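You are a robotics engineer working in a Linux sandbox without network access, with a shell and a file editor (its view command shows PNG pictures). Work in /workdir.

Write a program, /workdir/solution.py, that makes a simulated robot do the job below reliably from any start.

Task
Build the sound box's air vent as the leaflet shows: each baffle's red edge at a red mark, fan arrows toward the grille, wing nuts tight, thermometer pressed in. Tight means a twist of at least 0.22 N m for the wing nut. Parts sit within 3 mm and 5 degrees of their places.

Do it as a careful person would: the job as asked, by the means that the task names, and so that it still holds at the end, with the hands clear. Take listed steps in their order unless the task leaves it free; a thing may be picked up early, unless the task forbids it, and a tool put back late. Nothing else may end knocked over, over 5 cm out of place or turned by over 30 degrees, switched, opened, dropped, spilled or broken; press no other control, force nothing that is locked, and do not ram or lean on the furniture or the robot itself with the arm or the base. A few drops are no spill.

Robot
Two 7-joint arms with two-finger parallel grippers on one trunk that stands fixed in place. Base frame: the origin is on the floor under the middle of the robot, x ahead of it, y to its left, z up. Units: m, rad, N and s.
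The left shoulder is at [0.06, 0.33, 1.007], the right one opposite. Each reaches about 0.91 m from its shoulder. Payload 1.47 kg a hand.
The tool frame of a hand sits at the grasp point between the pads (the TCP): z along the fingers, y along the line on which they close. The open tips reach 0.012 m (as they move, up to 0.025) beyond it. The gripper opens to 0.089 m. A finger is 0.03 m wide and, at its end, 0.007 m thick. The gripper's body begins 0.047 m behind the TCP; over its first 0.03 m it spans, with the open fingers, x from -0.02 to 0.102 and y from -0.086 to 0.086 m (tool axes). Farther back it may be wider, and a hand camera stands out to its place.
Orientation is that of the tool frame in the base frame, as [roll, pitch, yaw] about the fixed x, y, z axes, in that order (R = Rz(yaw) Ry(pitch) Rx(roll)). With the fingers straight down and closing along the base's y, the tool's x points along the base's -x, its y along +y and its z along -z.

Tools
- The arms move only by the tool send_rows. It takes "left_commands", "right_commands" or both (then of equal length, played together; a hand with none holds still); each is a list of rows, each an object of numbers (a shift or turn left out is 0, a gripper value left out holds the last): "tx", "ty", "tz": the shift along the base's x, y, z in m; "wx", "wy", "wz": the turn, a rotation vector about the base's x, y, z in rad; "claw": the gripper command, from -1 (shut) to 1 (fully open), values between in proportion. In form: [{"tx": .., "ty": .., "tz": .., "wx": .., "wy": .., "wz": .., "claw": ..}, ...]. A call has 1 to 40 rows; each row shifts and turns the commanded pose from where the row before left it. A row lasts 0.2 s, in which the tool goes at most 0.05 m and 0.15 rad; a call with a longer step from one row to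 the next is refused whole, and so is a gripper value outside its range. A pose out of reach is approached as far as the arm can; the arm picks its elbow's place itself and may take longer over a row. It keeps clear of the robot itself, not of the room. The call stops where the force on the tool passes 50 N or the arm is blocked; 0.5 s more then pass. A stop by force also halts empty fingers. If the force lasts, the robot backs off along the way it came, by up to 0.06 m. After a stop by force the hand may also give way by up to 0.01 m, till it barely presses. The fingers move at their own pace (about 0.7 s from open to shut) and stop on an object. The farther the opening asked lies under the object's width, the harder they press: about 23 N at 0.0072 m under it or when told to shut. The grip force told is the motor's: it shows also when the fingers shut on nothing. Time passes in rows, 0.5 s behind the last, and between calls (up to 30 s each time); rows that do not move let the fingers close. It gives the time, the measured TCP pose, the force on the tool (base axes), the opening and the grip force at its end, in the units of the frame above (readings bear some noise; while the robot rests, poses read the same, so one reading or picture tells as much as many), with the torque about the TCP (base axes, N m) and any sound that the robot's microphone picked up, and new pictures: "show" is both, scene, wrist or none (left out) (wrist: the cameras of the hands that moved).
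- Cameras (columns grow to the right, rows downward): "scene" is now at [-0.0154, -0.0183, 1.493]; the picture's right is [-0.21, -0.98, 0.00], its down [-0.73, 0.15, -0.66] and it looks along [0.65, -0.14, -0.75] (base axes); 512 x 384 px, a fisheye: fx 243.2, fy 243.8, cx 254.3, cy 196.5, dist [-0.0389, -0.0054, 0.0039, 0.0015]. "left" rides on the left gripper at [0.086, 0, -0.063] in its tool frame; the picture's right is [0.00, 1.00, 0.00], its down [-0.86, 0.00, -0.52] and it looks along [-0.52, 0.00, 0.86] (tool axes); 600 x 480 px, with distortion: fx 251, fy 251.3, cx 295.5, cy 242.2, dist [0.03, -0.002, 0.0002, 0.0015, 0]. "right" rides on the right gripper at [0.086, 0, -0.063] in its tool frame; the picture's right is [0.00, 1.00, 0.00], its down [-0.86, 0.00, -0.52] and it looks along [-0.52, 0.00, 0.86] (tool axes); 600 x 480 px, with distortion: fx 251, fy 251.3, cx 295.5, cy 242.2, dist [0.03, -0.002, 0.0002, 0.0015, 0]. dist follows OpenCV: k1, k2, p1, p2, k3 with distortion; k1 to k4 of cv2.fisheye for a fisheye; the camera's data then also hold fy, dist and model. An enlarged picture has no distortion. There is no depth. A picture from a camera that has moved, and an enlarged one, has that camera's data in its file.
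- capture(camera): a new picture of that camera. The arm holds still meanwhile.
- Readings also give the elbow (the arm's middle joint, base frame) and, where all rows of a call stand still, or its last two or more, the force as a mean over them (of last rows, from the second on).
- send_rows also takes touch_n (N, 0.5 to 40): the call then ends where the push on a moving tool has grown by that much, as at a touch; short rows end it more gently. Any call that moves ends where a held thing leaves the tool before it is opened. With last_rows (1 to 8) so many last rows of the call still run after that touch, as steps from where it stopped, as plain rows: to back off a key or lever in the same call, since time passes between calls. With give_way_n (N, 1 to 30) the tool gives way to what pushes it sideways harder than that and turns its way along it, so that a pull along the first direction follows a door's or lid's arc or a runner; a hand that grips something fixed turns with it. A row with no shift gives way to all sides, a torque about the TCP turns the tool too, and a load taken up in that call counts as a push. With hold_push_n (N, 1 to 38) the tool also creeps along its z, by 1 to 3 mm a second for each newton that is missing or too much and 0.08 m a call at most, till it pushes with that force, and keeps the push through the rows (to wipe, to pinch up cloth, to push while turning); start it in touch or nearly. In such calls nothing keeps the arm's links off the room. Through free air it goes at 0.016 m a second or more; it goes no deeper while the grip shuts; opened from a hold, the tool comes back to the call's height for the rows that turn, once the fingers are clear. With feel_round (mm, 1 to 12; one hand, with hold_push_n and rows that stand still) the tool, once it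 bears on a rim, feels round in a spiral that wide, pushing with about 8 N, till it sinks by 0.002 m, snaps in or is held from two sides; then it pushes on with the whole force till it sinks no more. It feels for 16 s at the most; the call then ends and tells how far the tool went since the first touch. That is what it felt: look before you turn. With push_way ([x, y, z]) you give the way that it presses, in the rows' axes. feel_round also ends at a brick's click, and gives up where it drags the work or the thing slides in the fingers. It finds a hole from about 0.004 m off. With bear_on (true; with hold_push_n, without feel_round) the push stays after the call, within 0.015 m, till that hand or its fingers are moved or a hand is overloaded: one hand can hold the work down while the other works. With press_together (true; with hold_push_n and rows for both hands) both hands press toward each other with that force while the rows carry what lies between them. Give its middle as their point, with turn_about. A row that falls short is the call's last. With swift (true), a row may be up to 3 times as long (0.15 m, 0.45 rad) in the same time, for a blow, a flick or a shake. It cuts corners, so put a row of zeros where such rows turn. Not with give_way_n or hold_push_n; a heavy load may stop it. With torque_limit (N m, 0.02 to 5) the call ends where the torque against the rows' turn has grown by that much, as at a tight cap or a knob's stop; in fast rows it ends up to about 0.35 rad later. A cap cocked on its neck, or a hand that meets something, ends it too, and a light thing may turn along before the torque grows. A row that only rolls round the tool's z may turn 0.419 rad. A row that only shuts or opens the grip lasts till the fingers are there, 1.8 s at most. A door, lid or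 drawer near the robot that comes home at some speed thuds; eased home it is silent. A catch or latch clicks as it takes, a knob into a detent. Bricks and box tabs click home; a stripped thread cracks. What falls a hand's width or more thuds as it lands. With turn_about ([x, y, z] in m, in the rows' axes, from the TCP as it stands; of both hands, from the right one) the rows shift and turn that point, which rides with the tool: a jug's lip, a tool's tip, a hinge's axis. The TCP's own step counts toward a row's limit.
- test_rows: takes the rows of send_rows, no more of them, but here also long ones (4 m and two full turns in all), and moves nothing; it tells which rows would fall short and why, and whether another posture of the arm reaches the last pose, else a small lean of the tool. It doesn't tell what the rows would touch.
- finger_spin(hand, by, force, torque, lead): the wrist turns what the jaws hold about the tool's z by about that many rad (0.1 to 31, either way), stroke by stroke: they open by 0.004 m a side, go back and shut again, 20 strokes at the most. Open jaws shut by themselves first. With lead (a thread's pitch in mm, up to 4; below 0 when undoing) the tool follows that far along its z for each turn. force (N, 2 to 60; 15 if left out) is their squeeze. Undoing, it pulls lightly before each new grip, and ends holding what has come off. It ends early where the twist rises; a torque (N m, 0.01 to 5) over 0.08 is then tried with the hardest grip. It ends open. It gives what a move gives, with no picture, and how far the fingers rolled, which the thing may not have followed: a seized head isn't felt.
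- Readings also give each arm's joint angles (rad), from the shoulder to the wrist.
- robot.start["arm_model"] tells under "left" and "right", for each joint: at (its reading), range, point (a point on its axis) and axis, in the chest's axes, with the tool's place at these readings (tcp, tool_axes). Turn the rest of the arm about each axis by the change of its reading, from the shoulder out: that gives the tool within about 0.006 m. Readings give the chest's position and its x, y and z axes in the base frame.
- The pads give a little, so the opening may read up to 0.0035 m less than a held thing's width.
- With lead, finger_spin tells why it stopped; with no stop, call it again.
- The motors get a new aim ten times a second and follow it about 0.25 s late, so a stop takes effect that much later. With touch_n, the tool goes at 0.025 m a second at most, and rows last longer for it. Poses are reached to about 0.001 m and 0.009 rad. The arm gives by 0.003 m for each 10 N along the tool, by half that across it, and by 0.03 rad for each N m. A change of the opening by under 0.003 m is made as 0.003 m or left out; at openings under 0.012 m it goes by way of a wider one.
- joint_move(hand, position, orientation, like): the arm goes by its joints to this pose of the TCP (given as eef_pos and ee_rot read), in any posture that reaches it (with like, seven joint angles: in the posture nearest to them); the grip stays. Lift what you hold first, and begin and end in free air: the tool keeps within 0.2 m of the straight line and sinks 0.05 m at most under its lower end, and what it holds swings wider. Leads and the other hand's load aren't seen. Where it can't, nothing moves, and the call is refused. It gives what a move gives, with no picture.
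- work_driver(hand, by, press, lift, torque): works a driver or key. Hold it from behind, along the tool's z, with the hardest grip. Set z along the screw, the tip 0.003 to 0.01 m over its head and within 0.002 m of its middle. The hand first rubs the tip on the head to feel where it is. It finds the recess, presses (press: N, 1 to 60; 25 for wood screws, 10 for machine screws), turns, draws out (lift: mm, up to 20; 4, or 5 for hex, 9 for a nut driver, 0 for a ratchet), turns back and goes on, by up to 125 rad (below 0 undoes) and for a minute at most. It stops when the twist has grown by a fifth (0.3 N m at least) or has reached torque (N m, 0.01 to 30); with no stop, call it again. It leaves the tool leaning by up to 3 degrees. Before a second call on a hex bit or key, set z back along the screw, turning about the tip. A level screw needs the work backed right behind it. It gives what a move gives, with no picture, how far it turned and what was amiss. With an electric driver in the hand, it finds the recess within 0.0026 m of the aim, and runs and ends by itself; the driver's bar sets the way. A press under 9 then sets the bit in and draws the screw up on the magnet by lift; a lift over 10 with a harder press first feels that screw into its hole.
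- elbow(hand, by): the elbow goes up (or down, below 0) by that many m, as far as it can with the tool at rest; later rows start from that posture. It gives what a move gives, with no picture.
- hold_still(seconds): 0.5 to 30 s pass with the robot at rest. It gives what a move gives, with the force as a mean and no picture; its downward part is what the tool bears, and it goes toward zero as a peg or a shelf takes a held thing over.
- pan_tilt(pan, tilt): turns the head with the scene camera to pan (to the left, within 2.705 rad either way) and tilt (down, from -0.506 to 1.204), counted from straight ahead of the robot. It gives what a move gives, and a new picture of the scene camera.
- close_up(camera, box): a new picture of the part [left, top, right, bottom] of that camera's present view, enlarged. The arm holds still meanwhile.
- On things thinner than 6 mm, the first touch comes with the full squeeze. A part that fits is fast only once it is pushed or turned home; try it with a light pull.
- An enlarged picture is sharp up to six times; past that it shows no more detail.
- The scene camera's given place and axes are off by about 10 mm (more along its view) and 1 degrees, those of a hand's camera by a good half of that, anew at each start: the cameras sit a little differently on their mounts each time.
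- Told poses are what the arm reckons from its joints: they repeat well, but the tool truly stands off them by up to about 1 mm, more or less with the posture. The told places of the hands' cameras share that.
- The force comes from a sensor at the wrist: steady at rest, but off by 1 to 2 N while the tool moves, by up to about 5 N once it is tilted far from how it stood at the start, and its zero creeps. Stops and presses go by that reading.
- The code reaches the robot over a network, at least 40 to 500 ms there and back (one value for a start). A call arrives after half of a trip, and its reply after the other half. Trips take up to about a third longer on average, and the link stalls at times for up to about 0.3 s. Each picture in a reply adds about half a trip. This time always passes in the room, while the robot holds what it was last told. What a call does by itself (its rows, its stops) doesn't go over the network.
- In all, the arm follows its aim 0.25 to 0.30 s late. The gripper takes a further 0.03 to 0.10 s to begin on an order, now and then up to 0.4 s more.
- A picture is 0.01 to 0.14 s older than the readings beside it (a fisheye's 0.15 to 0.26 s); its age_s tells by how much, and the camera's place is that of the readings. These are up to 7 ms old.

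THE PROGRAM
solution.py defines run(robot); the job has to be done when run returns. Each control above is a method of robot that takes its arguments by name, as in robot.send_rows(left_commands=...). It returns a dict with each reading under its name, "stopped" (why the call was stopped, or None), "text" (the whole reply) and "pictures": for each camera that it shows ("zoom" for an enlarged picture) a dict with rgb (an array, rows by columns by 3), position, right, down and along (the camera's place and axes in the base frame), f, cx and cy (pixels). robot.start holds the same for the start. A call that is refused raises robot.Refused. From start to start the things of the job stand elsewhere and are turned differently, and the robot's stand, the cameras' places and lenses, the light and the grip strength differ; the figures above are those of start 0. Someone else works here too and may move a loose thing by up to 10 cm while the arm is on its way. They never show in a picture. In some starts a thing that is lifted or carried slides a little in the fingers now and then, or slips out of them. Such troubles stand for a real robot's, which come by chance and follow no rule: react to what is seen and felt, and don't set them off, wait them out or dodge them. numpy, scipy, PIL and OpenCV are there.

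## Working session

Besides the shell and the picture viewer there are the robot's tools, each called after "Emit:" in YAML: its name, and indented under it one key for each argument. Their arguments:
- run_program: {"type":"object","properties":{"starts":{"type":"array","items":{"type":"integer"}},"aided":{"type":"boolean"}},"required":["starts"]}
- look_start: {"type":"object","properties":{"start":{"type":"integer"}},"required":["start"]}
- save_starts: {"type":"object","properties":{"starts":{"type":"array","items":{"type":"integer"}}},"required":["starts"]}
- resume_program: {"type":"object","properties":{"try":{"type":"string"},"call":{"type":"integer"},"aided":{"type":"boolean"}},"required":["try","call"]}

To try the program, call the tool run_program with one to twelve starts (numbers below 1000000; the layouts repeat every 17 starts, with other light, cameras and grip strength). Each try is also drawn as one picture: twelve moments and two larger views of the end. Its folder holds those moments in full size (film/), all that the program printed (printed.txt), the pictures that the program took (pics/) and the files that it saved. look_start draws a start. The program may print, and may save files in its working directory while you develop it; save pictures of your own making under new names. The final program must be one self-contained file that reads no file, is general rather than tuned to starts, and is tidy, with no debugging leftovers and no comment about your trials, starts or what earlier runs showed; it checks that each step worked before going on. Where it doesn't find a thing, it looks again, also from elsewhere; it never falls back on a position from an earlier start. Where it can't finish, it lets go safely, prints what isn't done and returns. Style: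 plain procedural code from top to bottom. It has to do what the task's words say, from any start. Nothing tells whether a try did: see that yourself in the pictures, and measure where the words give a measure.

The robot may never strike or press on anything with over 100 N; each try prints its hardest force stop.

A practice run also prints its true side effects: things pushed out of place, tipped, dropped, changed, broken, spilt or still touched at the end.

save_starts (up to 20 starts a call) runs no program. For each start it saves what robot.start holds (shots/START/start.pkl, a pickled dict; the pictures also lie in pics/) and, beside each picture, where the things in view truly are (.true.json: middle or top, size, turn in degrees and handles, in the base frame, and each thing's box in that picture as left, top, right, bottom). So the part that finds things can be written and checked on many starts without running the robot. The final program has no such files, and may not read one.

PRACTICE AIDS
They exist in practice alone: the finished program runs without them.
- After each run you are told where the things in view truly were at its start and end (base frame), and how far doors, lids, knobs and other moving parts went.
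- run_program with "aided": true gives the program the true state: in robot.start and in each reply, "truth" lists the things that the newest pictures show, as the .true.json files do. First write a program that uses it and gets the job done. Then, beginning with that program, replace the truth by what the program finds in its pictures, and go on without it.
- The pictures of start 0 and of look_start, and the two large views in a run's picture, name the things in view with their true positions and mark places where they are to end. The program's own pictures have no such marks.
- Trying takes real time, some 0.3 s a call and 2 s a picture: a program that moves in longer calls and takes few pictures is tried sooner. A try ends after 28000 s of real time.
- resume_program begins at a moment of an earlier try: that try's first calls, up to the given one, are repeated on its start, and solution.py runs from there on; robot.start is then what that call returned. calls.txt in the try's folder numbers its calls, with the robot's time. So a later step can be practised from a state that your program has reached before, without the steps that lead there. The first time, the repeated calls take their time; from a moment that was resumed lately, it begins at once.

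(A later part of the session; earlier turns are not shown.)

```bash
cd /workdir; cat dev/p6_find.py dev/p7_grasp.py dev/x_log.py tools/lay.py tools/ed.py tools/plan1.py
```

```text
# ---------------------------------------------------------------- knowing where the things are

BAFFLES = ["baffle %d" % k for k in (1, 2, 3, 4)]
NUTS = ["wing nut 1", "wing nut 2"]
THINGS = (["duct", "leaflet", "lid", "nut holder", "rack 1", "rack 2"] + BAFFLES
          + ["filter", "grille", "fan", "thermometer"] + NUTS)


def note(name, T):
    """Keeps a thing's pose; the parts that are built in go with the duct."""
    PLACE[name] = T
    if name in BUILT:
        BUILT[name] = inverse(PLACE["duct"]) @ T
    if name == "duct":
        PLACE.update({part: T @ local for part, local in BUILT.items()})


def arrow_lead(T, view):
    """How far the barbs of the arrow on the fan's top lie ahead of the arrow's middle, along the fan's x."""
    x, y = np.meshgrid(spread(-15, 15, 0.5) * MM, spread(-12, 12, 0.5) * MM)
    points = carry(T, np.stack([x.ravel(), y.ravel(), np.full(x.size, 46 * MM)], 1))
    orange = colour_map(view, "orange")[pixel_of(view, points)].reshape(x.shape) + 1e-9
    return np.average(x, weights=orange * (y - np.average(y, weights=orange)) ** 2) - np.average(x, weights=orange)


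def follow(name, view):
    """Looks for a thing near its known pose. Tells whether it is there."""
    T = PLACE[name]
    for _ in range(2):
        T, share = fit(name, T, [view], play((3, 3, 0.3), (0.2, 0.2, min(0.25 / shape(name)["radius"], 5))))
    merit = share * colour_share(name, T, view)
    if merit > 0.4:
        note(name, T @ turn("z", 180.0) if name == "fan" and arrow_lead(T, view) < 0 else T)
    return merit > 0.4


def take_stock(names, view):
    """Finds things anew in a picture. Gives those that it does not show."""
    for least in (0.1, 0.4):
        for name in names:
            if least > 0.1 and name in PLACE and follow(name, view):
                continue
            PLACE.pop(name, None)
            for merit, T in search(name, view, stances_of(name))[:1]:
                if merit > least:
                    note(name, T)
    return [name for name in names if name not in PLACE]


def wide_view(hand, target, distance=0.28):
    park(OTHER[hand])
    aim_camera(hand, target, distance)
    return hand_view(hand, target + 0.5 * distance * np.array([[1, 0, 0], [-1, 0, 0], [0, 1, 0], [0, -1, 0]]))


def survey():
    """Finds all things that are not built in: with the head, and what that misses with the hands' cameras."""
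    for hand in HANDS:
        park(hand)
    view = head_view()
    loose = [name for name in THINGS if name not in BUILT and name not in [held for held, _ in HELD.values()]]
    lost = [name for name in loose if name in NUTS or name not in PLACE or not follow(name, view)]
    for name in lost:
        PLACE.pop(name, None)
    take_stock([name for name in lost if name not in NUTS], view)
    spots = [np.array([x, y, TABLE]) for y in (-0.55, -0.3, -0.05, 0.2, 0.45) for x in (0.8, 0.6, 0.4)]
    for spot in ([middle_of("nut holder")] if "nut holder" in PLACE else []) + spots:
        lost = [name for name in lost if name not in PLACE and kind(name) not in ("leaflet", "rack", "nut holder")]
        if lost:
            take_stock(lost, wide_view("left" if spot[1] > 0 else "right", spot))


def find_duct():
    """The duct as the head camera shows it, before that camera is calibrated."""
    view = head_view()
    find_table(view)
    found = []
    for _, T in search("duct", view, shift(z=TABLE + np.array([0.0, -0.02, 0.02])), 4):
        for size in (1.0, 0.7, 0.3):
            T, share = fit("duct", T, [view], size * play((6, 6, 25), 1.5, eye(view)))
        found.append((share * colour_share("duct", T, view), T))
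    merit, T = max(found, key=lambda item: item[0], default=(0.0, None))
    if merit < 0.6:
        raise Trouble("the duct is not to be seen")
    return view, T


def calibrate():
    """Measures on the duct how the three cameras sit on their mounts."""
    for hand in HANDS:
        park(hand)
    view, seen = find_duct()
    spot = on_level(view, project(view, carry(seen, 0.105 * UP[None])), TABLE + 0.105)[0]
    note("duct", shift(*spot[:2], TABLE) @ turn("z", heading(seen[:, 0])))
    take_stock(["leaflet"], dict(view, carrier=PLACE["duct"] @ inverse(seen) @ view["carrier"]))
    for hand in HANDS[::-1]:
        target, views = middle_of("duct") + [0, 0.09 * SIDE[hand], 0.045], []
        for side, lean in ((130, 12), (40, 24), (-50, 0), (-140, 36)):
            aim_camera(hand, target, 0.27, side * SIDE[hand], lean)
            views.append(hand_view(hand, target + 0.13 * np.array([[1, 0, 0], [-1, 0, 0], [0, 1, 0], [0, -1, 0]])))
        park(hand)
        if not fit_mount(hand, views):
            raise Trouble("the %s camera's pictures of the duct do not agree" % hand)
    MOUNT["scene"] = inverse(view["carrier"]) @ PLACE["duct"] @ inverse(seen) @ eye(view)
    find_table(view)


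# ---------------------------------------------------------------- choosing a grasp

APPROACH = 0.06
RETREAT = 0.04
LIFT = 0.03


def grasps_of(name):
    """The ways to hold a thing: tool poses in its frame, the width held, the jaws' room around it, and a drawback."""
    sides = pointing_down(np.array([90.0, -90.0]))
    if kind(name) in PLATES:
        thick, half = PLATES[kind(name)]
        places = ((-15, 0.0),) if kind(name) == "baffle" else ((0, 0.0), (-18, 0.4), (18, 0.4))
        return [(combine(shift(0, y * MM, (half - depth) * MM), turn("x", np.arange(-60, 61, 5)), sides, shift(z=-6 * MM)),
                 thick * MM, 16 * MM, aside + shallow) for y, aside in places for depth, shallow in ((13, 0.0), (2, 0.2))]
    if name == "duct":
        return [(combine(shift(8 * MM, y * MM, 95 * MM), turn("z", 90.0), turn("x", np.arange(-20, 21, 10)), sides,
                         shift(z=-6 * MM)), 15 * MM, 20 * MM, 0.0) for y in (49.5, -49.5)]
    if name == "lid":
        tilts = np.arange(-30, 31, 5)
        low = shift(z=(11.5 + 15 * np.abs(np.sin(np.radians(tilts)))) * MM) @ turn("x", tilts)
        return [(combine(turn("z", 90.0), low, sides, shift(z=-25 * MM)), 18 * MM, 22 * MM, 0.0)]
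    if kind(name) == "wing nut":
        tilts = np.arange(-40, 41, 10)
        low = shift(z=(12 + 6.5 * np.abs(np.tan(np.radians(tilts)))) * MM) @ turn("x", tilts)
        return [(combine(turn("z", 90.0), low, sides, shift(z=-24.5 * MM)), 3 * MM, 17 * MM, 0.0)]
    rolls = turn("z", np.arange(0, 360, 10))
    across = combine(rolls, turn("x", np.arange(0, 141, 10)), sides, shift(z=-16 * MM))
    faces = combine(rolls, turn("x", -90.0), turn("z", 90.0), sides, shift(z=-36 * MM))
    stem = combine(shift(z=-37 * MM), rolls, turn("x", np.arange(60, 121, 15)), sides, shift(z=-20 * MM))
    return [(across, 42 * MM, 12 * MM, 0.0), (faces, 12 * MM, 14 * MM, 0.5), (stem, 3.5 * MM, 14 * MM, 1.0)]


def waypoints(at, back, lift):
    return [at, at @ shift(z=-back), shift(z=lift) @ at]


def grasp_cost(hand, name, T, grasps, width, back, lift):
    """How awkward each grasp is with the thing at T; endless where the hand does not reach or has no room."""
    at = T @ grasps
    stretch = np.max([stretch_needed(hand, poses) for poses in waypoints(at, back, lift)], 0)
    cost = (2.0 * (1 + at[:, 2, 2]) + 0.5 * np.maximum(-at[:, 2, 0], 0) + 12.0 * np.maximum(stretch - 0.58, 0)
            + np.where((stretch < STRETCH - 0.008) & (at[:, 2, 2] < -0.3), 0, np.inf))
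    fine = np.isfinite(cost)
    if fine.any():
        points, radii = hand_balls(width)
        body = radii > 0.01
        radii = radii + 4 * MM * body
        gap = np.min([clearance(carry(poses, points), radii, [name]) for poses in waypoints(at[fine], back, lift)], 0)
        gap = np.minimum(gap, gap_to(name, T, carry(at[fine], points[body]), radii[body] - 4 * MM))
        cost[fine] += np.where(gap > 1.5 * MM, 60.0 * np.maximum(6 * MM - gap, 0), np.inf)
    return cost


def grasp_options(name, T, base, seats, lift, upright=False):
    """The ways to take a thing from T to one of the seats on a base, the likeliest first."""
    options = []
    for hand, (grasps, width, room, drawback) in itertools.product(HANDS, grasps_of(name)):
        grasps = grasps[grasps[:, 2, 2] < -0.999] if upright else grasps
        first = drawback + grasp_cost(hand, name, T, grasps, width + room, APPROACH, LIFT)
        grasps, first = grasps[np.isfinite(first)], first[np.isfinite(first)]
        for seat in seats if len(grasps) else ():
            cost = first + grasp_cost(hand, name, pose_of(base) @ seat, grasps, width + 10 * MM, RETREAT, lift)
            options += [{"cost": c, "name": name, "from": T, "hand": hand, "grasp": grasp, "width": width, "room": room,
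                         "base": base, "seat": seat, "lift": lift} for c, grasp in zip(cost, grasps) if np.isfinite(c)]
    return sorted(options, key=lambda plan: plan["cost"])


def best_option(options):
    """The option for which the arm has the easiest postures at both ends, or None."""
    best = None
    for plan in options[:80]:
        if best and plan["cost"] + 0.3 > best["cost"]:
            break
        ends = [posture_for(plan["hand"], waypoints(T @ plan["grasp"], back, lift)) for T, back, lift in
                ((plan["from"], APPROACH, LIFT), (pose_of(plan["base"]) @ plan["seat"], RETREAT, plan["lift"]))]
        if all(ends) and (not best or plan["cost"] + ends[0][1] + ends[1][1] < best["cost"]):
            best = dict(plan, cost=plan["cost"] + ends[0][1] + ends[1][1])
    return best


def resting_places(name):
    """Where a thing can be put down to take it anew: on what, and its poses there."""
    for rack in ("rack 1", "rack 2"):
        if kind(name) in ("baffle", "grille") and rack in PLACE:
            local = inverse(PLACE[rack]) @ PLACE[name]
            if abs(local[0, 3]) < 0.1 and abs(local[1, 3]) < 0.02:
                return rack, combine(shift(local[0, 3], 0, 51 * MM), turn("z", [0.0, 180.0]))
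    stance = stances_of(name)[0] if name == "thermometer" else shift(z=TABLE - shape(name)["hull"][:, 2].min())
    spots = np.array(list(itertools.product(np.arange(0.3, 0.7, 0.02), np.arange(-0.4, 0.41, 0.04), [TABLE + 0.01])))
    room = np.minimum(clearance(spots[:, None], 0.06, [name, "table"]), inside_table(spots) - 0.06)
    spot = spots[np.argmax(room - 0.15 * np.linalg.norm(spots[:, :2] - [0.42, 0], axis=1))]
    return None, combine(shift(*spot[:2]), turn("z", np.arange(0, 360, 30)), stance)


def pose_of(base):
    return PLACE[base] if base else np.eye(4)


def choose_route(names, seats, lift, upright):
    """A plan for one of the things: straight to a seat in the duct or, failing that, to a resting place."""
    plans = [best_option(grasp_options(name, PLACE[name], "duct", seats, lift, upright)) for name in names]
    for name in names if not any(plans) else ():
        base, rests = resting_places(name)
        options = grasp_options(name, PLACE[name], base, rests, LIFT)
        while options and sum(bool(plan) for plan in plans) < 4:
            seat = options[0]["seat"]
            plan = best_option([option for option in options if np.array_equal(option["seat"], seat)])
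            options = [option for option in options if not np.array_equal(option["seat"], seat)]
            onward = plan and best_option(grasp_options(name, pose_of(base) @ seat, "duct", seats, lift, upright))
            plans.append(onward and dict(plan, cost=plan["cost"] + onward["cost"]))
    if not any(plans):
        raise Trouble("no hand can bring the %s to its place" % kind(names[0]))
    return min(filter(None, plans), key=lambda plan: plan["cost"])


import pickle,os,time as _time
_LOGF=[]
def log(*a):
    if not _LOGF: _LOGF.append(open('log.txt','a'))
    print('[%s %.0f]'%(NOW.get('_n'),NOW.get('time',0)),*a,file=_LOGF[0],flush=True)
def fmt(T): return '(%.1f %.1f %.1f | %.1f %.1f %.1f)'%(*(T[:3,3]*1e3),*Rotation.from_matrix(T[:3,:3]).as_euler('xyz',degrees=True))
_call=call
def call(control,**a):
    NOW['_n']=NOW.get('_n',0)+1
    r=_call(control,**a)
    h=a.get('hand') or ('left' if 'left_commands' in a else 'right' if 'right_commands' in a else None) or NOW.get('_h','right');NOW['_h']=h
    if control!='close_up':
        log(control,h,{k:v for k,v in a.items() if k not in('left_commands','right_commands','hand','position','orientation','like')} or '',fmt(tool(h)),'F',force(h).tolist(),'M',NOW[h+'_wrist_torque'],'w %.1f'%(opening(h)*1e3),'g',NOW[h+'_grasp_force'],'STOP '+str(r['stopped']) if r['stopped'] else '',r.get('heard') or '')
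        if NOW.get('_v'): log('    TEXT',' | '.join(l for l in r['text'].split('\n') if not l.startswith(('left_','right_','chest','head','time'))),[k for k in r if k not in NOW['robot'].start])
    return r
import json,pickle,glob,numpy as np
def load_src(*files):
    G={}
    exec(compile(''.join(open('/workdir/dev/'+f).read() for f in files),'sol','exec'),G)
    return G
def truths(s):
    T={}
    def add(t):
        for k in T:
            if k[0]==t['name'] and np.linalg.norm(np.subtract(k[1],t['centre']))<0.01: return
        T[(t['name'],tuple(t['centre']))]=t
    for c in ['scene','right','left']:
        for t in json.load(open(f'/workdir/shots/{s}/pics/000_{c}.true.json'))['things']: add(t)
    return list(T.values())
def places(G,tr):
    shift,turn,TABLE=G['shift'],G['turn'],G['TABLE'];P={}
    def get(n): return [t for t in tr if t['name']==n]
    for d in get('plywood duct'): P['duct']=shift(*d['centre'][:2],TABLE)@turn('z',d['yaw']+180)
    for d in get('duct lid'): P['lid']=shift(*d['centre'][:2],d['foot_top_z'][0])@turn('z',d['yaw']+180)
    for i,d in enumerate(sorted(get('baffle board'),key=lambda t:t['centre'][1])): P['baffle %d'%(i+1)]=shift(*d['centre'])@turn('z',d['yaw'])
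    for n,m in (('dust filter','filter'),('green grille','grille'),('fan','fan')):
        for d in get(n): P[m]=shift(*d['centre'])@turn('z',d['yaw']+180)
    for n,m in (('baffle holder','rack 1'),('fan holder','rack 2'),('wing nut holder','nut holder')):
        for d in get(n): P[m]=shift(*d['centre'][:2],TABLE)@turn('z',d['yaw'])
    if 'rack 2' not in P and 'grille' in P: P['rack 2']=P['grille']@turn('z',180)@shift(.005,0,-.051)
    for i,d in enumerate(sorted(get('wing nut'),key=lambda t:-t['centre'][1])): P['wing nut %d'%(i+1)]=shift(*d['centre'][:2],d['foot_top_z'][0])@turn('z',d['yaw'])
    if 'nut holder' not in P and 'wing nut 1' in P: P['nut holder']=P['wing nut 1']@turn('z',-90)@shift(.06,0,-.06)
    if 'nut holder' in P:
        for i,x in enumerate((-.06,-.005)): P.setdefault('wing nut %d'%(i+1),P['nut holder']@shift(x,0,.06)@turn('z',90))
    for d in get('dial thermometer'):
        P['thermometer']=shift(*d['centre'])@turn('z',d['yaw'])@turn('x',d['tilt'])@shift(z=.033)
    for d in get('leaflet'): P['leaflet']=shift(*d['centre'])@turn('z',d['yaw']%180-180)@turn('x',63.)
    if 'leaflet' not in P and 'duct' in P: P['leaflet']=shift(P['duct'][0,3]+.23,P['duct'][1,3]+.05,.863)@turn('z',-90)@turn('x',63.)
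    return P
import cv2
def overlay(G,view,things,size=None,crop=None):
    im=view['rgb'][:,:,::-1].copy();K=2;im=cv2.resize(im,None,fx=K,fy=K,interpolation=cv2.INTER_CUBIC);allu=[]
    for n,T in things:
        p,nr,at,w,sg=G['matches'](n,T,view,1.2)
        if not len(p): continue
        u=G['project'](view,G['carry'](T,p));hit=(w>.25)&(abs(at-(u*nr).sum(1))<2*sg);allu.append(u)
        for a,h in zip((u+.5)*K-.5,hit): cv2.circle(im,tuple(int(x) for x in a*16),28,(0,255,0) if h else (255,0,255),-1,cv2.LINE_AA,4)
    if crop and allu:
        u=np.concatenate(allu[:1])*K;c=(u.min(0)+u.max(0))/2;r=int(np.ptp(u,axis=0).max()/2*crop)+10
        im=cv2.getRectSubPix(im,(int(2.5*r),2*r),tuple(float(x) for x in c))
    return cv2.resize(im,(size,size*4//5),interpolation=cv2.INTER_AREA) if size else im
def grid(ims,cols,out='pics/m.png'):
    ims=ims+[ims[0]*0]*(-len(ims)%cols)
    cv2.imwrite(out,np.vstack([np.hstack(ims[i:i+cols]) for i in range(0,len(ims),cols)]))
def load_cal(G,s):
    L=pickle.load(open(f'/workdir/runs/007_start{s}/cal.pkl','rb'));G['MOUNT'].update(L['mount']);G['PLACE'].clear();G['PLACE'].update(L['place']);return L['views']
def sub(f,*pairs):
    s=open('/workdir/dev/'+f).read()
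    for a,b in zip(pairs[::2],pairs[1::2]):
        assert s.count(a)==1,(f,a,s.count(a)); s=s.replace(a,b)
    open('/workdir/dev/'+f,'w').write(s)
def fn(f,name,new):
    """replace one top-level function"""
    s=open('/workdir/dev/'+f).read();a=s.index('def '+name+'(');b=s.find('\n\n\n',a);b=len(s) if b<0 else b+3
    open('/workdir/dev/'+f,'w').write(s[:a]+(new.strip('\n')+'\n\n\n' if new else '')+s[b:])
import sys,time;sys.path.insert(0,'tools')
from lay import *
G=load_src(*[f[4:] for f in sorted(glob.glob('dev/p*.py'))]);globals().update({k:v for k,v in G.items() if not k.startswith('__')})
for h in HANDS:
    q=postures(h, shift(0.30, 0.60 * SIDE[h], 1.06) @ pointing_down(115.0 * SIDE[h]) @ turn("y", -20.0));q=q[np.argmin(strain(q))];T,c,r=forward(h,q);print(q.round(2),T[0,:3,2].round(2),c[0,[1,5]].round(2).tolist())
for s in map(int,sys.argv[1:]):
    PLACE.clear();PLACE.update(places(G,truths(s)));D=PLACE['duct'];out=[];t=time.time()
    x,y=D[:2,3];TABLE_RIM[:]=[[x-.29,y-.65,TABLE],[x-.29,y+.65,TABLE],[x+.4,y+.65,TABLE],[x+.4,y-.65,TABLE]]
    yaws=lambda *a:turn('z',np.array(a,float));R=np.arange(0,360,30)
    jobs=[(['filter'],shift(-.136,0,.056)@yaws(0,180),.105),(['fan'],shift(.108,0,.055)@yaws(0),.105),(['grille'],shift(.149,0,.056)@yaws(0,180),.105)]+[(BAFFLES,shift(x*MM,0,.056)@yaws(0 if w>0 else 180),.105) for x,w in RED_MARKS]
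    jobs+=[(['lid'],shift(z=.105)@yaws(0),.03)]+[(NUTS,shift(x*MM,0,.12)@yaws(*R),.03) for x in STUDS]+[(['thermometer'],shift(.08,0,.133)@yaws(*R),.065)]
    done=[]
    for names,seats,lift in jobs:
        names=[n for n in names if n in PLACE and n not in done];o=names[0][:3] if names else '-'
        for k in range(2 if names else 0):
            try: p=choose_route(names,seats,lift,names[0] in NUTS)
            except Trouble: o+=' FAIL';break
            n=p['name'];a=PLACE[n]@p['grasp'];PLACE[n]=pose_of(p['base'])@p['seat'];b=PLACE[n]@p['grasp']
            tl=lambda a:np.degrees(np.arccos(min(1,-a[2,2])))*(1 if a[2,0]>-.01 else -1)
            o+=' %s%.0f/%.0f(%.1f)'%(p['hand'][0],tl(a),tl(b),p['cost'])
            if p['base']=='duct': done.append(n);break
        out.append(o)
    print(s,' | '.join(out),'%.0fs'%(time.time()-t),flush=True)
```

View /workdir/start0/pics/000_scene.png

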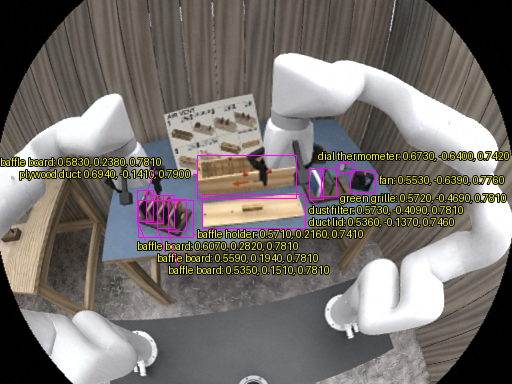

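```bash
cd /workdir; cat dev/x5.py dev/x4.py; sed -n 1,60p runs/010_start1/log.txt | cut -c1-260; cat runs/010_start1/printed.txt | tail -5; ls runs/010_start1
```

```text
def go(h,*poses):
    travel(h,posture_for(h,list(poses),joints(h))[0])
def noise(h):
    e=[between(AIM[h],tool(h))]
    for k in range(6): glide(h,shift(z=.01*(-1)**k)@AIM[h]);e.append(between(AIM[h],tool(h)))
    log('NOISE first',np.round(e[0]*1e3,1),'mean',np.round(np.mean(e[1:],0)*1e3,1),'sd',np.round(np.std(e[1:],0)*1e3,1))
def run(robot):
    NOW.update(robot.start,robot=robot)
    h='right';NOW['_v']=1
    for k in HANDS: AIM[k]=tool(k)
    r=call('capture',camera=h);robot.start['pictures']=r['pictures']
    MOUNT[h]=inverse(tool(h))@told_pose(r['pictures'][h])
    D=PLACE['duct']=shift(.5828,-.094,TABLE)@turn('z',93.)
    for lim in (.25,.3,.3):
        send(h,[dict(wz=-.02)]*30,torque_limit=lim);rest()
    for k in range(12):
        send(h,[dict(wz=-.02)]*3+[STILL]*2)
    jaws(h,.03);glide(h,shift(z=.06)@AIM[h])
    Th=shift(.525,-.541,.742)@turn('z',26.)@turn('x',73.)@shift(z=.033)
    g=turn('x',-40.)@pointing_down(90.)@shift(z=-.016)
    go(h,Th@g@shift(z=-.06),Th@g);noise(h);jaws(h,.065);hand_view(h,around('thermometer',.02,Th));glide(h,Th@g);jaws(h,0);hand_view(h,around('thermometer',.02,Th))
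    glide(h,shift(z=.12)@AIM[h])
    S=D@shift(.08,0,.124)@turn('z',-50.)
    HELD[h]=('thermometer',inverse(g))
    go(h,shift(z=.075)@S@g,S@g);noise(h);hand_view(h,around('thermometer',.02,tool(h)@inverse(g)))
    glide(h,shift(z=.012)@S@g,touch_n=3);hand_view(h,around('thermometer',.02,tool(h)@inverse(g)))
    for k in range(8):
        send(h,[dict(tz=-.0012),STILL,STILL])
    hand_view(h,around('thermometer',.02,S))
    jaws(h,.06);glide(h,AIM[h]@shift(z=-.05));hand_view(h,around('thermometer',.02,S));log([t for t in NOW['truth'] if 'therm' in t['name']]);del HELD[h]
    jaws(h,0);P=shift(*S[:3,3])@shift(z=.006+.024)@pointing_down(0.)
    go(h,shift(z=.03)@P,P);noise(h)
    glide(h,P,touch_n=3)
    for k in range(16):
        send(h,[dict(tz=-.0012),STILL,STILL])
        if force(h)[2]>30: break
    glide(h,shift(z=.06)@P);hand_view(h,around('thermometer',.02,S));log([t for t in NOW['truth'] if 'therm' in t['name']])
def go(h,*poses):
    travel(h,posture_for(h,list(poses),joints(h))[0]);settle(h,poses[0])
def run(robot):
    NOW.update(robot.start,robot=robot)
    MOUNT['scene']=np.eye(4)
    for h in HANDS: MOUNT[h]=inverse(tool(h))@told_pose(robot.start['pictures'][h])
    D=PLACE['duct']=shift(.5808,-.0948,TABLE)@turn('z',92.9)
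    F=pickle.load(open('/workdir/tools/cams5.pkl','rb'))[1];D=PLACE['duct']=F[0];L=PLACE['lid']=F[1]
    h='right';park('left');NOW['_v']=1
    g=shift(z=.013+.025)@pointing_down(180.)
    go(h,shift(z=.06)@L@g,L@g);jaws(h,.04);settle(h,L@g);jaws(h,0)
    glide(h,shift(z=.15)@L@g);rest()
    goal=D@shift(z=.105)
    settle(h,shift(z=.045)@goal@g);settle(h,shift(z=.02)@goal@g)
    call('capture',camera=h)
    glide(h,shift(z=-.003)@goal@g,stride=.003,touch_n=5);rest();call('capture',camera=h)
    jaws(h,.04);glide(h,shift(z=.06)@tool(h));PLACE['lid']=goal
    N=shift(.624,-.345,.79)@turn('z',8.)
    g=shift(z=.011+.024)@pointing_down(0.)
    go(h,shift(z=.06)@N@g,N@g);jaws(h,.02);settle(h,N@g);hand_view(h,around('wing nut',.02,N));jaws(h,0);hand_view(h,around('wing nut',.02,N))
    glide(h,shift(z=.09)@N@g);rest();hand_view(h,around('wing nut',.02,tool(h)@inverse(g)))
    S=D@shift(-.187,0,.12)@turn('z',-90.)
    settle(h,shift(z=.03)@S@g);settle(h,shift(z=.005)@S@g);hand_view(h,around('wing nut',.02,tool(h)@inverse(g)))
    glide(h,shift(z=-.006)@S@g,stride=.001,touch_n=3);rest();hand_view(h,around('wing nut',.02,tool(h)@inverse(g)))
    send(h,[{'tx':0.}]*4,hold_push_n=8,feel_round=3);rest();hand_view(h,around('wing nut',.02,tool(h)@inverse(g)))
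    for k in range(3):
        call('finger_spin',hand=h,by=12,lead=1.0,torque=.3);rest();hand_view(h,around('wing nut',.02,tool(h)@inverse(g)))
    glide(h,shift(z=.06)@tool(h));hand_view(h,around('wing nut',.02,S))
[1 348] capture right {'camera': 'right'} (592.8 -280.5 877.7 | -179.9 0.1 -7.6) F [0.3, 0.3, -0.1] M [-0.03, 0.04, 0.01] w 3.2 g 25.8  
[1 348]     TEXT taken ['taken']
[2 350] send_rows right {'torque_limit': 0.25} (592.6 -280.5 877.8 | -180.0 -0.1 -12.5) F [0.7, -0.2, 0.1] M [-0.01, 0.07, 0.07] w 3.2 g 25.1 STOP stopped in row 6 (right hand): the torque grew by the amount asked; the commanded pose is now the measured one 
[2 350]     TEXT right joints allow a turn about the tool's z of: [3.316, -3.491] | stopped in row 6 (right hand): the torque grew by the amount asked; the commanded pose is now the measured one ["right joints allow a turn about the tool's z of", 'stopped in r
[3 352] hold_still right {'seconds': 0.5} (592.6 -280.5 877.7 | -180.0 -0.1 -12.4) F [0.0, -0.3, 0.2] M [0.01, -0.01, 0.07] w 3.2 g 25.4  
[3 352]     TEXT  []
[4 356] send_rows right {'torque_limit': 0.3} (592.4 -280.7 877.9 | 179.9 -0.1 -23.0) F [0.9, 0.1, -0.6] M [0.07, 0.14, -0.04] w 3.2 g 25.8 STOP stopped in row 11 (right hand): the torque grew by the amount asked; the commanded pose is now the measured one 
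[4 356]     TEXT right joints allow a turn about the tool's z of: [3.142, -3.665] | stopped in row 11 (right hand): the torque grew by the amount asked; the commanded pose is now the measured one ["right joints allow a turn about the tool's z of", 'stopped in 
[5 357] hold_still right {'seconds': 0.5} (592.3 -280.7 877.9 | 179.9 -0.1 -22.9) F [0.4, 0.3, -0.6] M [-0.03, 0.03, -0.02] w 3.2 g 25.5  
[5 357]     TEXT  []
[6 358] send_rows right {'torque_limit': 0.3} (592.1 -280.7 877.9 | 179.9 -0.1 -23.7) F [0.1, 0.1, -0.6] M [0.0, 0.04, -0.07] w 3.2 g 25.8 STOP stopped in row 3 (right hand): the torque grew by the amount asked; the commanded pose is now the measured one 
[6 358]     TEXT right joints allow a turn about the tool's z of: [3.142, -3.665] | stopped in row 3 (right hand): the torque grew by the amount asked; the commanded pose is now the measured one ["right joints allow a turn about the tool's z of", 'stopped in r
[7 359] hold_still right {'seconds': 0.5} (592.1 -280.7 877.9 | 179.9 0.0 -23.7) F [0.0, 0.1, -0.1] M [-0.01, 0.05, -0.05] w 3.2 g 25.4  
[7 359]     TEXT  []
[8 361] send_rows right  (591.6 -280.8 877.7 | 179.8 0.0 -26.4) F [-1.0, -0.7, 0.6] M [0.04, 0.09, 0.29] w 3.6 g 25.6  
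[8 361]     TEXT right joints allow a turn about the tool's z of: [2.618, -4.189] ["right joints allow a turn about the tool's z of"]
[9 363] send_rows right  (591.5 -280.9 877.7 | 179.8 0.1 -29.8) F [-0.1, -0.3, -0.2] M [-0.04, -0.03, 0.36] w 3.6 g 25.2  
[9 363]     TEXT right joints allow a turn about the tool's z of: [2.618, -3.84] ["right joints allow a turn about the tool's z of"]
[10 364] send_rows right  (591.6 -280.9 877.7 | 179.6 0.1 -32.9) F [-1.7, 0.2, -0.5] M [-0.03, 0.03, 0.37] w 3.6 g 25.5  
[10 364]     TEXT right joints allow a turn about the tool's z of: [2.967, -3.84] ["right joints allow a turn about the tool's z of"]
[11 366] send_rows right  (591.5 -281.0 877.7 | 179.7 0.1 -36.4) F [0.8, -0.4, -0.7] M [0.08, 0.16, 0.4] w 3.6 g 25.0  
[11 366]     TEXT right joints allow a turn about the tool's z of: [2.443, -4.363] ["right joints allow a turn about the tool's z of"]
[12 368] send_rows right  (591.4 -281.0 877.7 | 179.7 0.1 -40.0) F [-2.5, -0.5, 1.0] M [0.09, 0.18, 0.5] w 3.6 g 25.4  
[12 368]     TEXT right joints allow a turn about the tool's z of: [2.443, -4.014] ["right joints allow a turn about the tool's z of"]
[13 369] send_rows right  (591.6 -281.0 877.7 | 179.5 0.1 -43.0) F [-3.7, -0.5, 1.0] M [0.0, 0.06, 0.55] w 3.6 g 25.8  
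[13 369]     TEXT right joints allow a turn about the tool's z of: [2.269, -4.014] ["right joints allow a turn about the tool's z of"]
[14 371] send_rows right  (591.4 -281.1 877.7 | 179.6 0.1 -46.7) F [-1.7, -0.3, 0.7] M [0.04, 0.13, 0.67] w 4.0 g 25.1  
[14 371]     TEXT right joints allow a turn about the tool's z of: [2.269, -4.538] ["right joints allow a turn about the tool's z of"]
[15 373] send_rows right  (591.4 -281.1 877.8 | 179.5 0.0 -50.1) F [-4.0, -1.1, 1.3] M [-0.07, 0.08, 0.67] w 4.4 g 25.8  
[15 373]     TEXT right joints allow a turn about the tool's z of: [2.618, -4.189] ["right joints allow a turn about the tool's z of"]
[16 374] send_rows right  (592.3 -279.1 877.8 | 179.7 0.0 -53.6) F [-2.1, 1.8, 0.4] M [-0.04, -0.03, 0.53] w 3.6 g 25.9  
[16 374]     TEXT right joints allow a turn about the tool's z of: [2.094, -4.189] ["right joints allow a turn about the tool's z of"]
[17 376] send_rows right  (592.1 -280.1 877.8 | 179.8 0.1 -56.9) F [-2.5, 1.9, -0.4] M [-0.03, -0.03, 0.7] w 4.4 g 25.5  
[17 376]     TEXT right joints allow a turn about the tool's z of: [2.094, -4.712] ["right joints allow a turn about the tool's z of"]
[18 378] send_rows right  (591.6 -280.7 877.7 | 179.7 0.2 -60.1) F [-3.2, 0.7, 0.8] M [0.08, 0.05, 0.73] w 4.8 g 26.4  
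[18 378]     TEXT right joints allow a turn about the tool's z of: [2.443, -4.363] ["right joints allow a turn about the tool's z of"]
[19 379] send_rows right  (592.1 -281.1 877.6 | 179.8 0.1 -64.1) F [-0.2, -0.2, -0.6] M [0.25, 0.21, 0.5] w 3.6 g 25.2  
[19 379]     TEXT right joints allow a turn about the tool's z of: [1.92, -4.363] ["right joints allow a turn about the tool's z of"]
[20 381] send_rows right  (592.1 -281.1 877.5 | 179.8 0.2 -65.1) F [0.3, 0.1, -0.3] M [-0.02, 0.03, 0.01] w 30.0 g 0.1  
[20 381]     TEXT right joints allow a turn about the tool's z of: [1.92, -4.363] ["right joints allow a turn about the tool's z of"]
[21 382] send_rows right  (592.1 -280.9 938.3 | 179.8 0.1 -65.1) F [0.3, 0.0, 0.2] M [0.0, 0.05, 0.0] w 30.0 g 0.1  
[21 382]     TEXT right joints allow a turn about the tool's z of: [1.92, -4.363] ["right joints allow a turn about the tool's z of"]
[22 387] joint_move right  (556.8 -607.2 815.6 | 179.9 -33.1 116.2) F [0.2, 0.0, 0.0] M [0.02, 0.02, 0.03] w 30.0 g 0.1  
[22 387]     TEXT  []
[23 388] hold_still right {'seconds': 0.5} (556.7 -606.9 815.4 | 180.0 -33.1 116.1) F [0.0, -0.3, -0.2] M [0.07, 0.01, 0.01] w 30.0 g 0.0  
[23 388]     TEXT  []
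[24 389] send_rows right  (557.4 -606.8 825.2 | 180.0 -33.1 116.1) F [0.1, 0.0, -0.4] M [0.06, 0.03, 0.02] w 30.0 g 0.1  
[24 389]     TEXT right joints allow a turn about the tool's z of: [5.934, -0.524] ["right joints allow a turn about the tool's z of"]
[25 390] send_rows right  (556.5 -607.0 815.3 | 180.0 -33.1 116.1) F [0.3, -0.3, -0.1] M [0.08, 0.03, 0.02] w 30.0 g 0.1  
[25 390]     TEXT right joints allow a turn about the tool's z of: [5.934, -0.524] ["right joints allow a turn about the tool's z of"]
[26 392] send_rows right  (556.7 -606.8 825.6 | 180.0 -33.1 116.1) F [0.2, 0.2, -0.2] M [0.02, 0.03, 0.04] w 30.0 g 0.0  
[26 392]     TEXT right joints allow a turn about the tool's z of: [5.934, -0.524] ["right joints allow a turn about the tool's z of"]
[27 392] send_rows right  (557.2 -606.9 815.7 | 180.0 -33.1 116.1) F [0.1, 0.1, 0.0] M [0.02, 0.01, 0.03] w 30.0 g 0.0  
[27 392]     TEXT right joints allow a turn about the tool's z of: [5.934, -0.524] ["right joints allow a turn about the tool's z of"]
[28 394] send_rows right  (556.7 -606.6 825.4 | 180.0 -33.1 116.1) F [0.1, -0.5, -0.1] M [0.09, 0.02, 0.01] w 30.0 g 0.1  
[28 394]     TEXT right joints allow a turn about the tool's z of: [5.934, -0.524] ["right joints allow a turn about the tool's z of"]
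[29 395] send_rows right  (556.9 -606.9 815.2 | 180.0 -33.1 116.1) F [0.0, 0.2, -0.3] M [0.02, 0.01, 0.03] w 30.0 g 0.0  
[29 395]     TEXT right joints allow a turn about the tool's z of: [5.934, -0.524] ["right joints allow a turn about the tool's z of"]
[29 395] NOISE first [-0.3 -0.3  0.   2.1  0.4  1.1] mean [-0.1 -0.3  0.   2.1  0.4  1.1] sd [0.3 0.1 0.2 0.  0.  0. ]
[30 396] send_rows right  (556.9 -607.0 815.2 | 180.0 -33.1 116.1) F [0.2, 0.2, -0.2] M [0.02, 0.04, 0.04] w 64.8 g 0.0  
calls.txt
film
film.png
log.txt
pics
printed.txt
solution.py
```

```bash
cd /workdir; cat tools/v4.py; python3 -c "
import json
d=json.load(open('shots/0/pics/000_scene.true.json'));print({k:v for k,v in d.items() if k!='things'});[print(t) for t in d['things'][:14]]
import pickle
L=pickle.load(open('runs/007_start17/cal.pkl','rb'));print([(v['rgb'].shape,round(v['f'])) for v in L['views']])
"
```

```text
import sys,time;sys.path.insert(0,'tools')
from lay import *
G=load_src('p1_arm.py','p2_shapes.py','p3_see.py','p4_edges.py','p5_colours.py');globals().update({k:v for k,v in G.items() if not k.startswith('__')})
ims=[]
for s in map(int,sys.argv[1:]):
    V=load_cal(G,s);P=dict(PLACE);PLACE.clear();TABLE_COLOUR.clear();v=V[0];t=time.time();find_table(v);o=[]
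    for n in ['duct','leaflet','lid','nut holder','rack 1','rack 2','baffle 1','baffle 2','baffle 3','baffle 4','filter','grille','fan','thermometer']:
        F=search(n,v,stances_of(n));m,T=F[0];PLACE[n]=T
        e=min([between(P[k],T) for k in P if kind(k)==kind(n)] or [np.zeros(6)],key=lambda e:np.linalg.norm(e[:3]))
        far=[f[0] for f in F if np.linalg.norm(f[1][:3,3]-T[:3,3])>.02]
        o.append('%s %.2f/%.2f(%.0f,%.0f)'%(n[:3],m,max(far+[0]),np.linalg.norm(e[:3])*1e3,np.degrees(np.linalg.norm(e[3:]))))
    print(s,*o,'%.0fs'%(time.time()-t),flush=True)
    ims.append(cv2.resize(overlay(G,v,PLACE.items())[:1400,500:3000],(1500,840),interpolation=cv2.INTER_AREA))
grid(ims[:1],1)
{'time_s': 0.0}
{'name': 'plywood duct', 'centre': [0.694, -0.141, 0.79], 'size': [0.394, 0.114, 0.12], 'yaw': -92.0, 'tilt': 0, 'foot_top_z': [0.73, 0.85], 'box': [197, 155, 296, 198]}
{'name': 'green grille', 'centre': [0.572, -0.469, 0.781], 'size': [0.006, 0.094, 0.094], 'yaw': -91.0, 'tilt': 0, 'foot_top_z': [0.734, 0.828], 'box': [321, 168, 336, 196]}
{'name': 'fan', 'centre': [0.553, -0.639, 0.776], 'size': [0.025, 0.092, 0.092], 'yaw': 155.0, 'tilt': 0, 'foot_top_z': [0.73, 0.822], 'box': [350, 170, 375, 192]}
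{'name': 'baffle board', 'centre': [0.607, 0.282, 0.781], 'size': [0.018, 0.094, 0.094], 'yaw': -119.0, 'tilt': 0, 'foot_top_z': [0.734, 0.828], 'box': [137, 190, 153, 221]}
{'name': 'baffle board', 'centre': [0.583, 0.238, 0.781], 'size': [0.018, 0.094, 0.094], 'yaw': -119.0, 'tilt': 0, 'foot_top_z': [0.734, 0.828], 'box': [146, 195, 163, 223]}
{'name': 'baffle board', 'centre': [0.559, 0.194, 0.781], 'size': [0.018, 0.094, 0.094], 'yaw': -119.0, 'tilt': 0, 'foot_top_z': [0.734, 0.828], 'box': [157, 195, 174, 228]}
{'name': 'baffle board', 'centre': [0.535, 0.151, 0.781], 'size': [0.018, 0.094, 0.094], 'yaw': -119.0, 'tilt': 0, 'foot_top_z': [0.734, 0.828], 'box': [168, 199, 186, 231]}
{'name': 'dust filter', 'centre': [0.573, -0.409, 0.781], 'size': [0.014, 0.094, 0.094], 'yaw': -91.0, 'tilt': 0, 'foot_top_z': [0.734, 0.828], 'box': [309, 169, 323, 199]}
{'name': 'duct lid', 'centre': [0.536, -0.137, 0.746], 'size': [0.394, 0.114, 0.033], 'yaw': -94.0, 'tilt': 0, 'foot_top_z': [0.73, 0.763], 'box': [202, 194, 305, 228]}
{'name': 'wing nut', 'centre': [0.794, -0.401, 0.799], 'size': [0.038, 0.014, 0.019], 'yaw': -11.0, 'tilt': 0, 'foot_top_z': [0.79, 0.809]}
{'name': 'dial thermometer', 'centre': [0.673, -0.64, 0.742], 'size': [0.042, 0.042, 0.078], 'yaw': 171.0, 'tilt': 73, 'foot_top_z': [0.709, 0.775], 'box': [339, 163, 354, 172]}
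{'name': 'baffle holder', 'centre': [0.571, 0.216, 0.741], 'size': [0.2, 0.12, 0.022], 'yaw': -119.0, 'tilt': 0, 'foot_top_z': [0.73, 0.752], 'box': [138, 200, 193, 237]}
[((1020, 1700, 3), 900), ((479, 600, 3), 593), ((479, 600, 3), 558), ((479, 600, 3), 597), ((479, 600, 3), 558), ((479, 600, 3), 349), ((479, 600, 3), 620), ((479, 600, 3), 878), ((479, 600, 3), 961), ((479, 600, 3), 858), ((479, 600, 3), 502), ((479, 600, 3), 482), ((479, 600, 3), 512), ((479, 600, 3), 484), ((479, 600, 3), 599)]
```

```bash
cd /workdir; grep -v TEXT runs/010_start1/log.txt | sed -n 40,100p | cut -c1-150 | awk 'NR%2==1' | head -30; python3 -c "
from PIL import Image;import glob
print(set(Image.open(f).size for f in glob.glob('runs/0[01]*/pics/*zoom*.png')))"
```

```text
[41 410] send_rows right  (571.2 -5.7 951.4 | 179.9 40.1 132.7) F [0.5, 0.0, -0.2] M [-0.03, 0.07, -0.05] w 41.6 g 27.9  
[43 412] send_rows right  (571.8 -6.6 951.8 | 179.9 40.1 132.8) F [-0.1, 0.0, -0.6] M [-0.06, -0.02, 0.0] w 41.6 g 28.2  
[45 414] send_rows right  (571.6 -6.6 952.2 | 179.9 40.1 132.7) F [-0.2, 0.1, 0.0] M [-0.03, 0.0, 0.0] w 41.6 g 28.2  
[46 415] NOISE first [ 0.5 -0.2  0.  -3.7 -1.8  4.7] mean [ 0.   0.   0.  -0.8 -1.9 -3.3] sd [0.2 0.4 0.6 0.3 0.3 0.8]
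[50 418] send_rows right  (571.8 -6.6 928.1 | 179.9 40.2 132.8) F [0.2, 0.2, 1.7] M [-0.09, -0.06, -0.02] w 41.6 g 27.8  
[52 421] send_rows right  (571.8 -6.5 928.1 | -180.0 40.3 132.8) F [-0.9, -0.7, 5.4] M [-0.19, 0.01, -0.04] w 41.6 g 27.8  
[54 423] send_rows right  (571.9 -6.3 928.0 | -180.0 40.3 132.7) F [-3.4, -1.9, 11.9] M [-0.33, 0.12, -0.05] w 41.6 g 27.8  
[56 426] send_rows right  (572.1 -6.3 928.1 | -179.9 40.4 132.7) F [-3.6, -2.4, 13.1] M [-0.39, 0.16, -0.06] w 41.6 g 28.3  
[59 429] send_rows right  (572.2 -6.2 928.0 | -180.0 40.6 132.7) F [-0.1, 0.0, -0.2] M [-0.06, -0.03, -0.01] w 60.4 g 0.0  
[61 430] [{'name': 'dial thermometer', 'centre': [0.393, -0.271, 0.752], 'size': [0.042, 0.042, 0.078], 'yaw': 101.0, 'tilt': 92, 'foot_top_z': [0.722
[63 434] joint_move right  (578.3 -14.1 914.0 | 179.9 0.0 0.0) F [0.0, -0.3, -0.3] M [0.04, 0.01, 0.0] w 0.0 g 20.9  
[65 436] send_rows right  (578.7 -14.0 924.3 | -180.0 -0.1 0.1) F [0.1, 0.0, -0.2] M [0.0, 0.0, 0.0] w 0.0 g 21.1  
[67 439] send_rows right  (578.6 -14.4 923.8 | -180.0 -0.1 0.1) F [0.0, 0.3, -0.1] M [-0.04, 0.0, 0.0] w 0.0 g 20.8  
[69 441] send_rows right  (578.6 -14.2 923.5 | 179.9 -0.1 0.1) F [0.2, 0.0, -0.1] M [0.0, 0.03, 0.0] w 0.0 g 21.3  
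[70 442] NOISE first [-0.   0.2  0.2 -1.6 -2.   2. ] mean [-0.  -0.1 -0.1 -0.6 -2.   2. ] sd [0.1 0.1 0.3 1.  0.  0. ]
[72 445] send_rows right  (578.4 -14.1 882.6 | 179.9 -0.1 0.1) F [0.0, 0.0, -0.2] M [0.0, -0.01, 0.01] w 0.0 g 21.0  
[74 448] send_rows right  (578.6 -14.2 880.0 | 179.9 -0.1 0.1) F [-0.3, 0.0, 0.2] M [0.01, -0.05, 0.01] w 0.0 g 20.9  
[76 450] send_rows right  (578.4 -14.1 877.9 | 179.9 -0.1 0.1) F [0.1, -0.1, 0.1] M [0.02, 0.01, 0.01] w 0.0 g 21.0  
[78 452] send_rows right  (578.5 -14.1 876.0 | 179.9 -0.1 0.1) F [0.1, 0.2, 0.0] M [-0.02, 0.01, 0.0] w 0.0 g 20.9  
[80 455] send_rows right  (578.6 -14.2 873.1 | 179.9 -0.1 0.1) F [0.1, 0.0, 0.2] M [0.01, 0.0, 0.0] w 0.0 g 20.9  
[82 458] send_rows right  (578.7 -14.2 870.3 | 179.9 -0.1 0.1) F [0.2, -0.2, -0.1] M [0.04, 0.03, 0.0] w 0.0 g 20.6  
[84 460] send_rows right  (578.7 -14.1 868.4 | 179.9 -0.1 0.1) F [-0.2, -0.4, 0.0] M [0.06, -0.04, 0.01] w 0.0 g 20.4  
[86 463] send_rows right  (578.9 -14.0 868.3 | -180.0 0.0 0.1) F [-0.9, -1.0, 4.0] M [0.06, 0.03, 0.02] w 0.0 g 22.1  
[88 465] send_rows right  (578.3 -13.6 944.2 | 180.0 -0.1 0.2) F [0.0, -0.1, -0.4] M [0.03, -0.01, 0.01] w 0.0 g 21.5  
{(512, 512), (600, 479)}
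```

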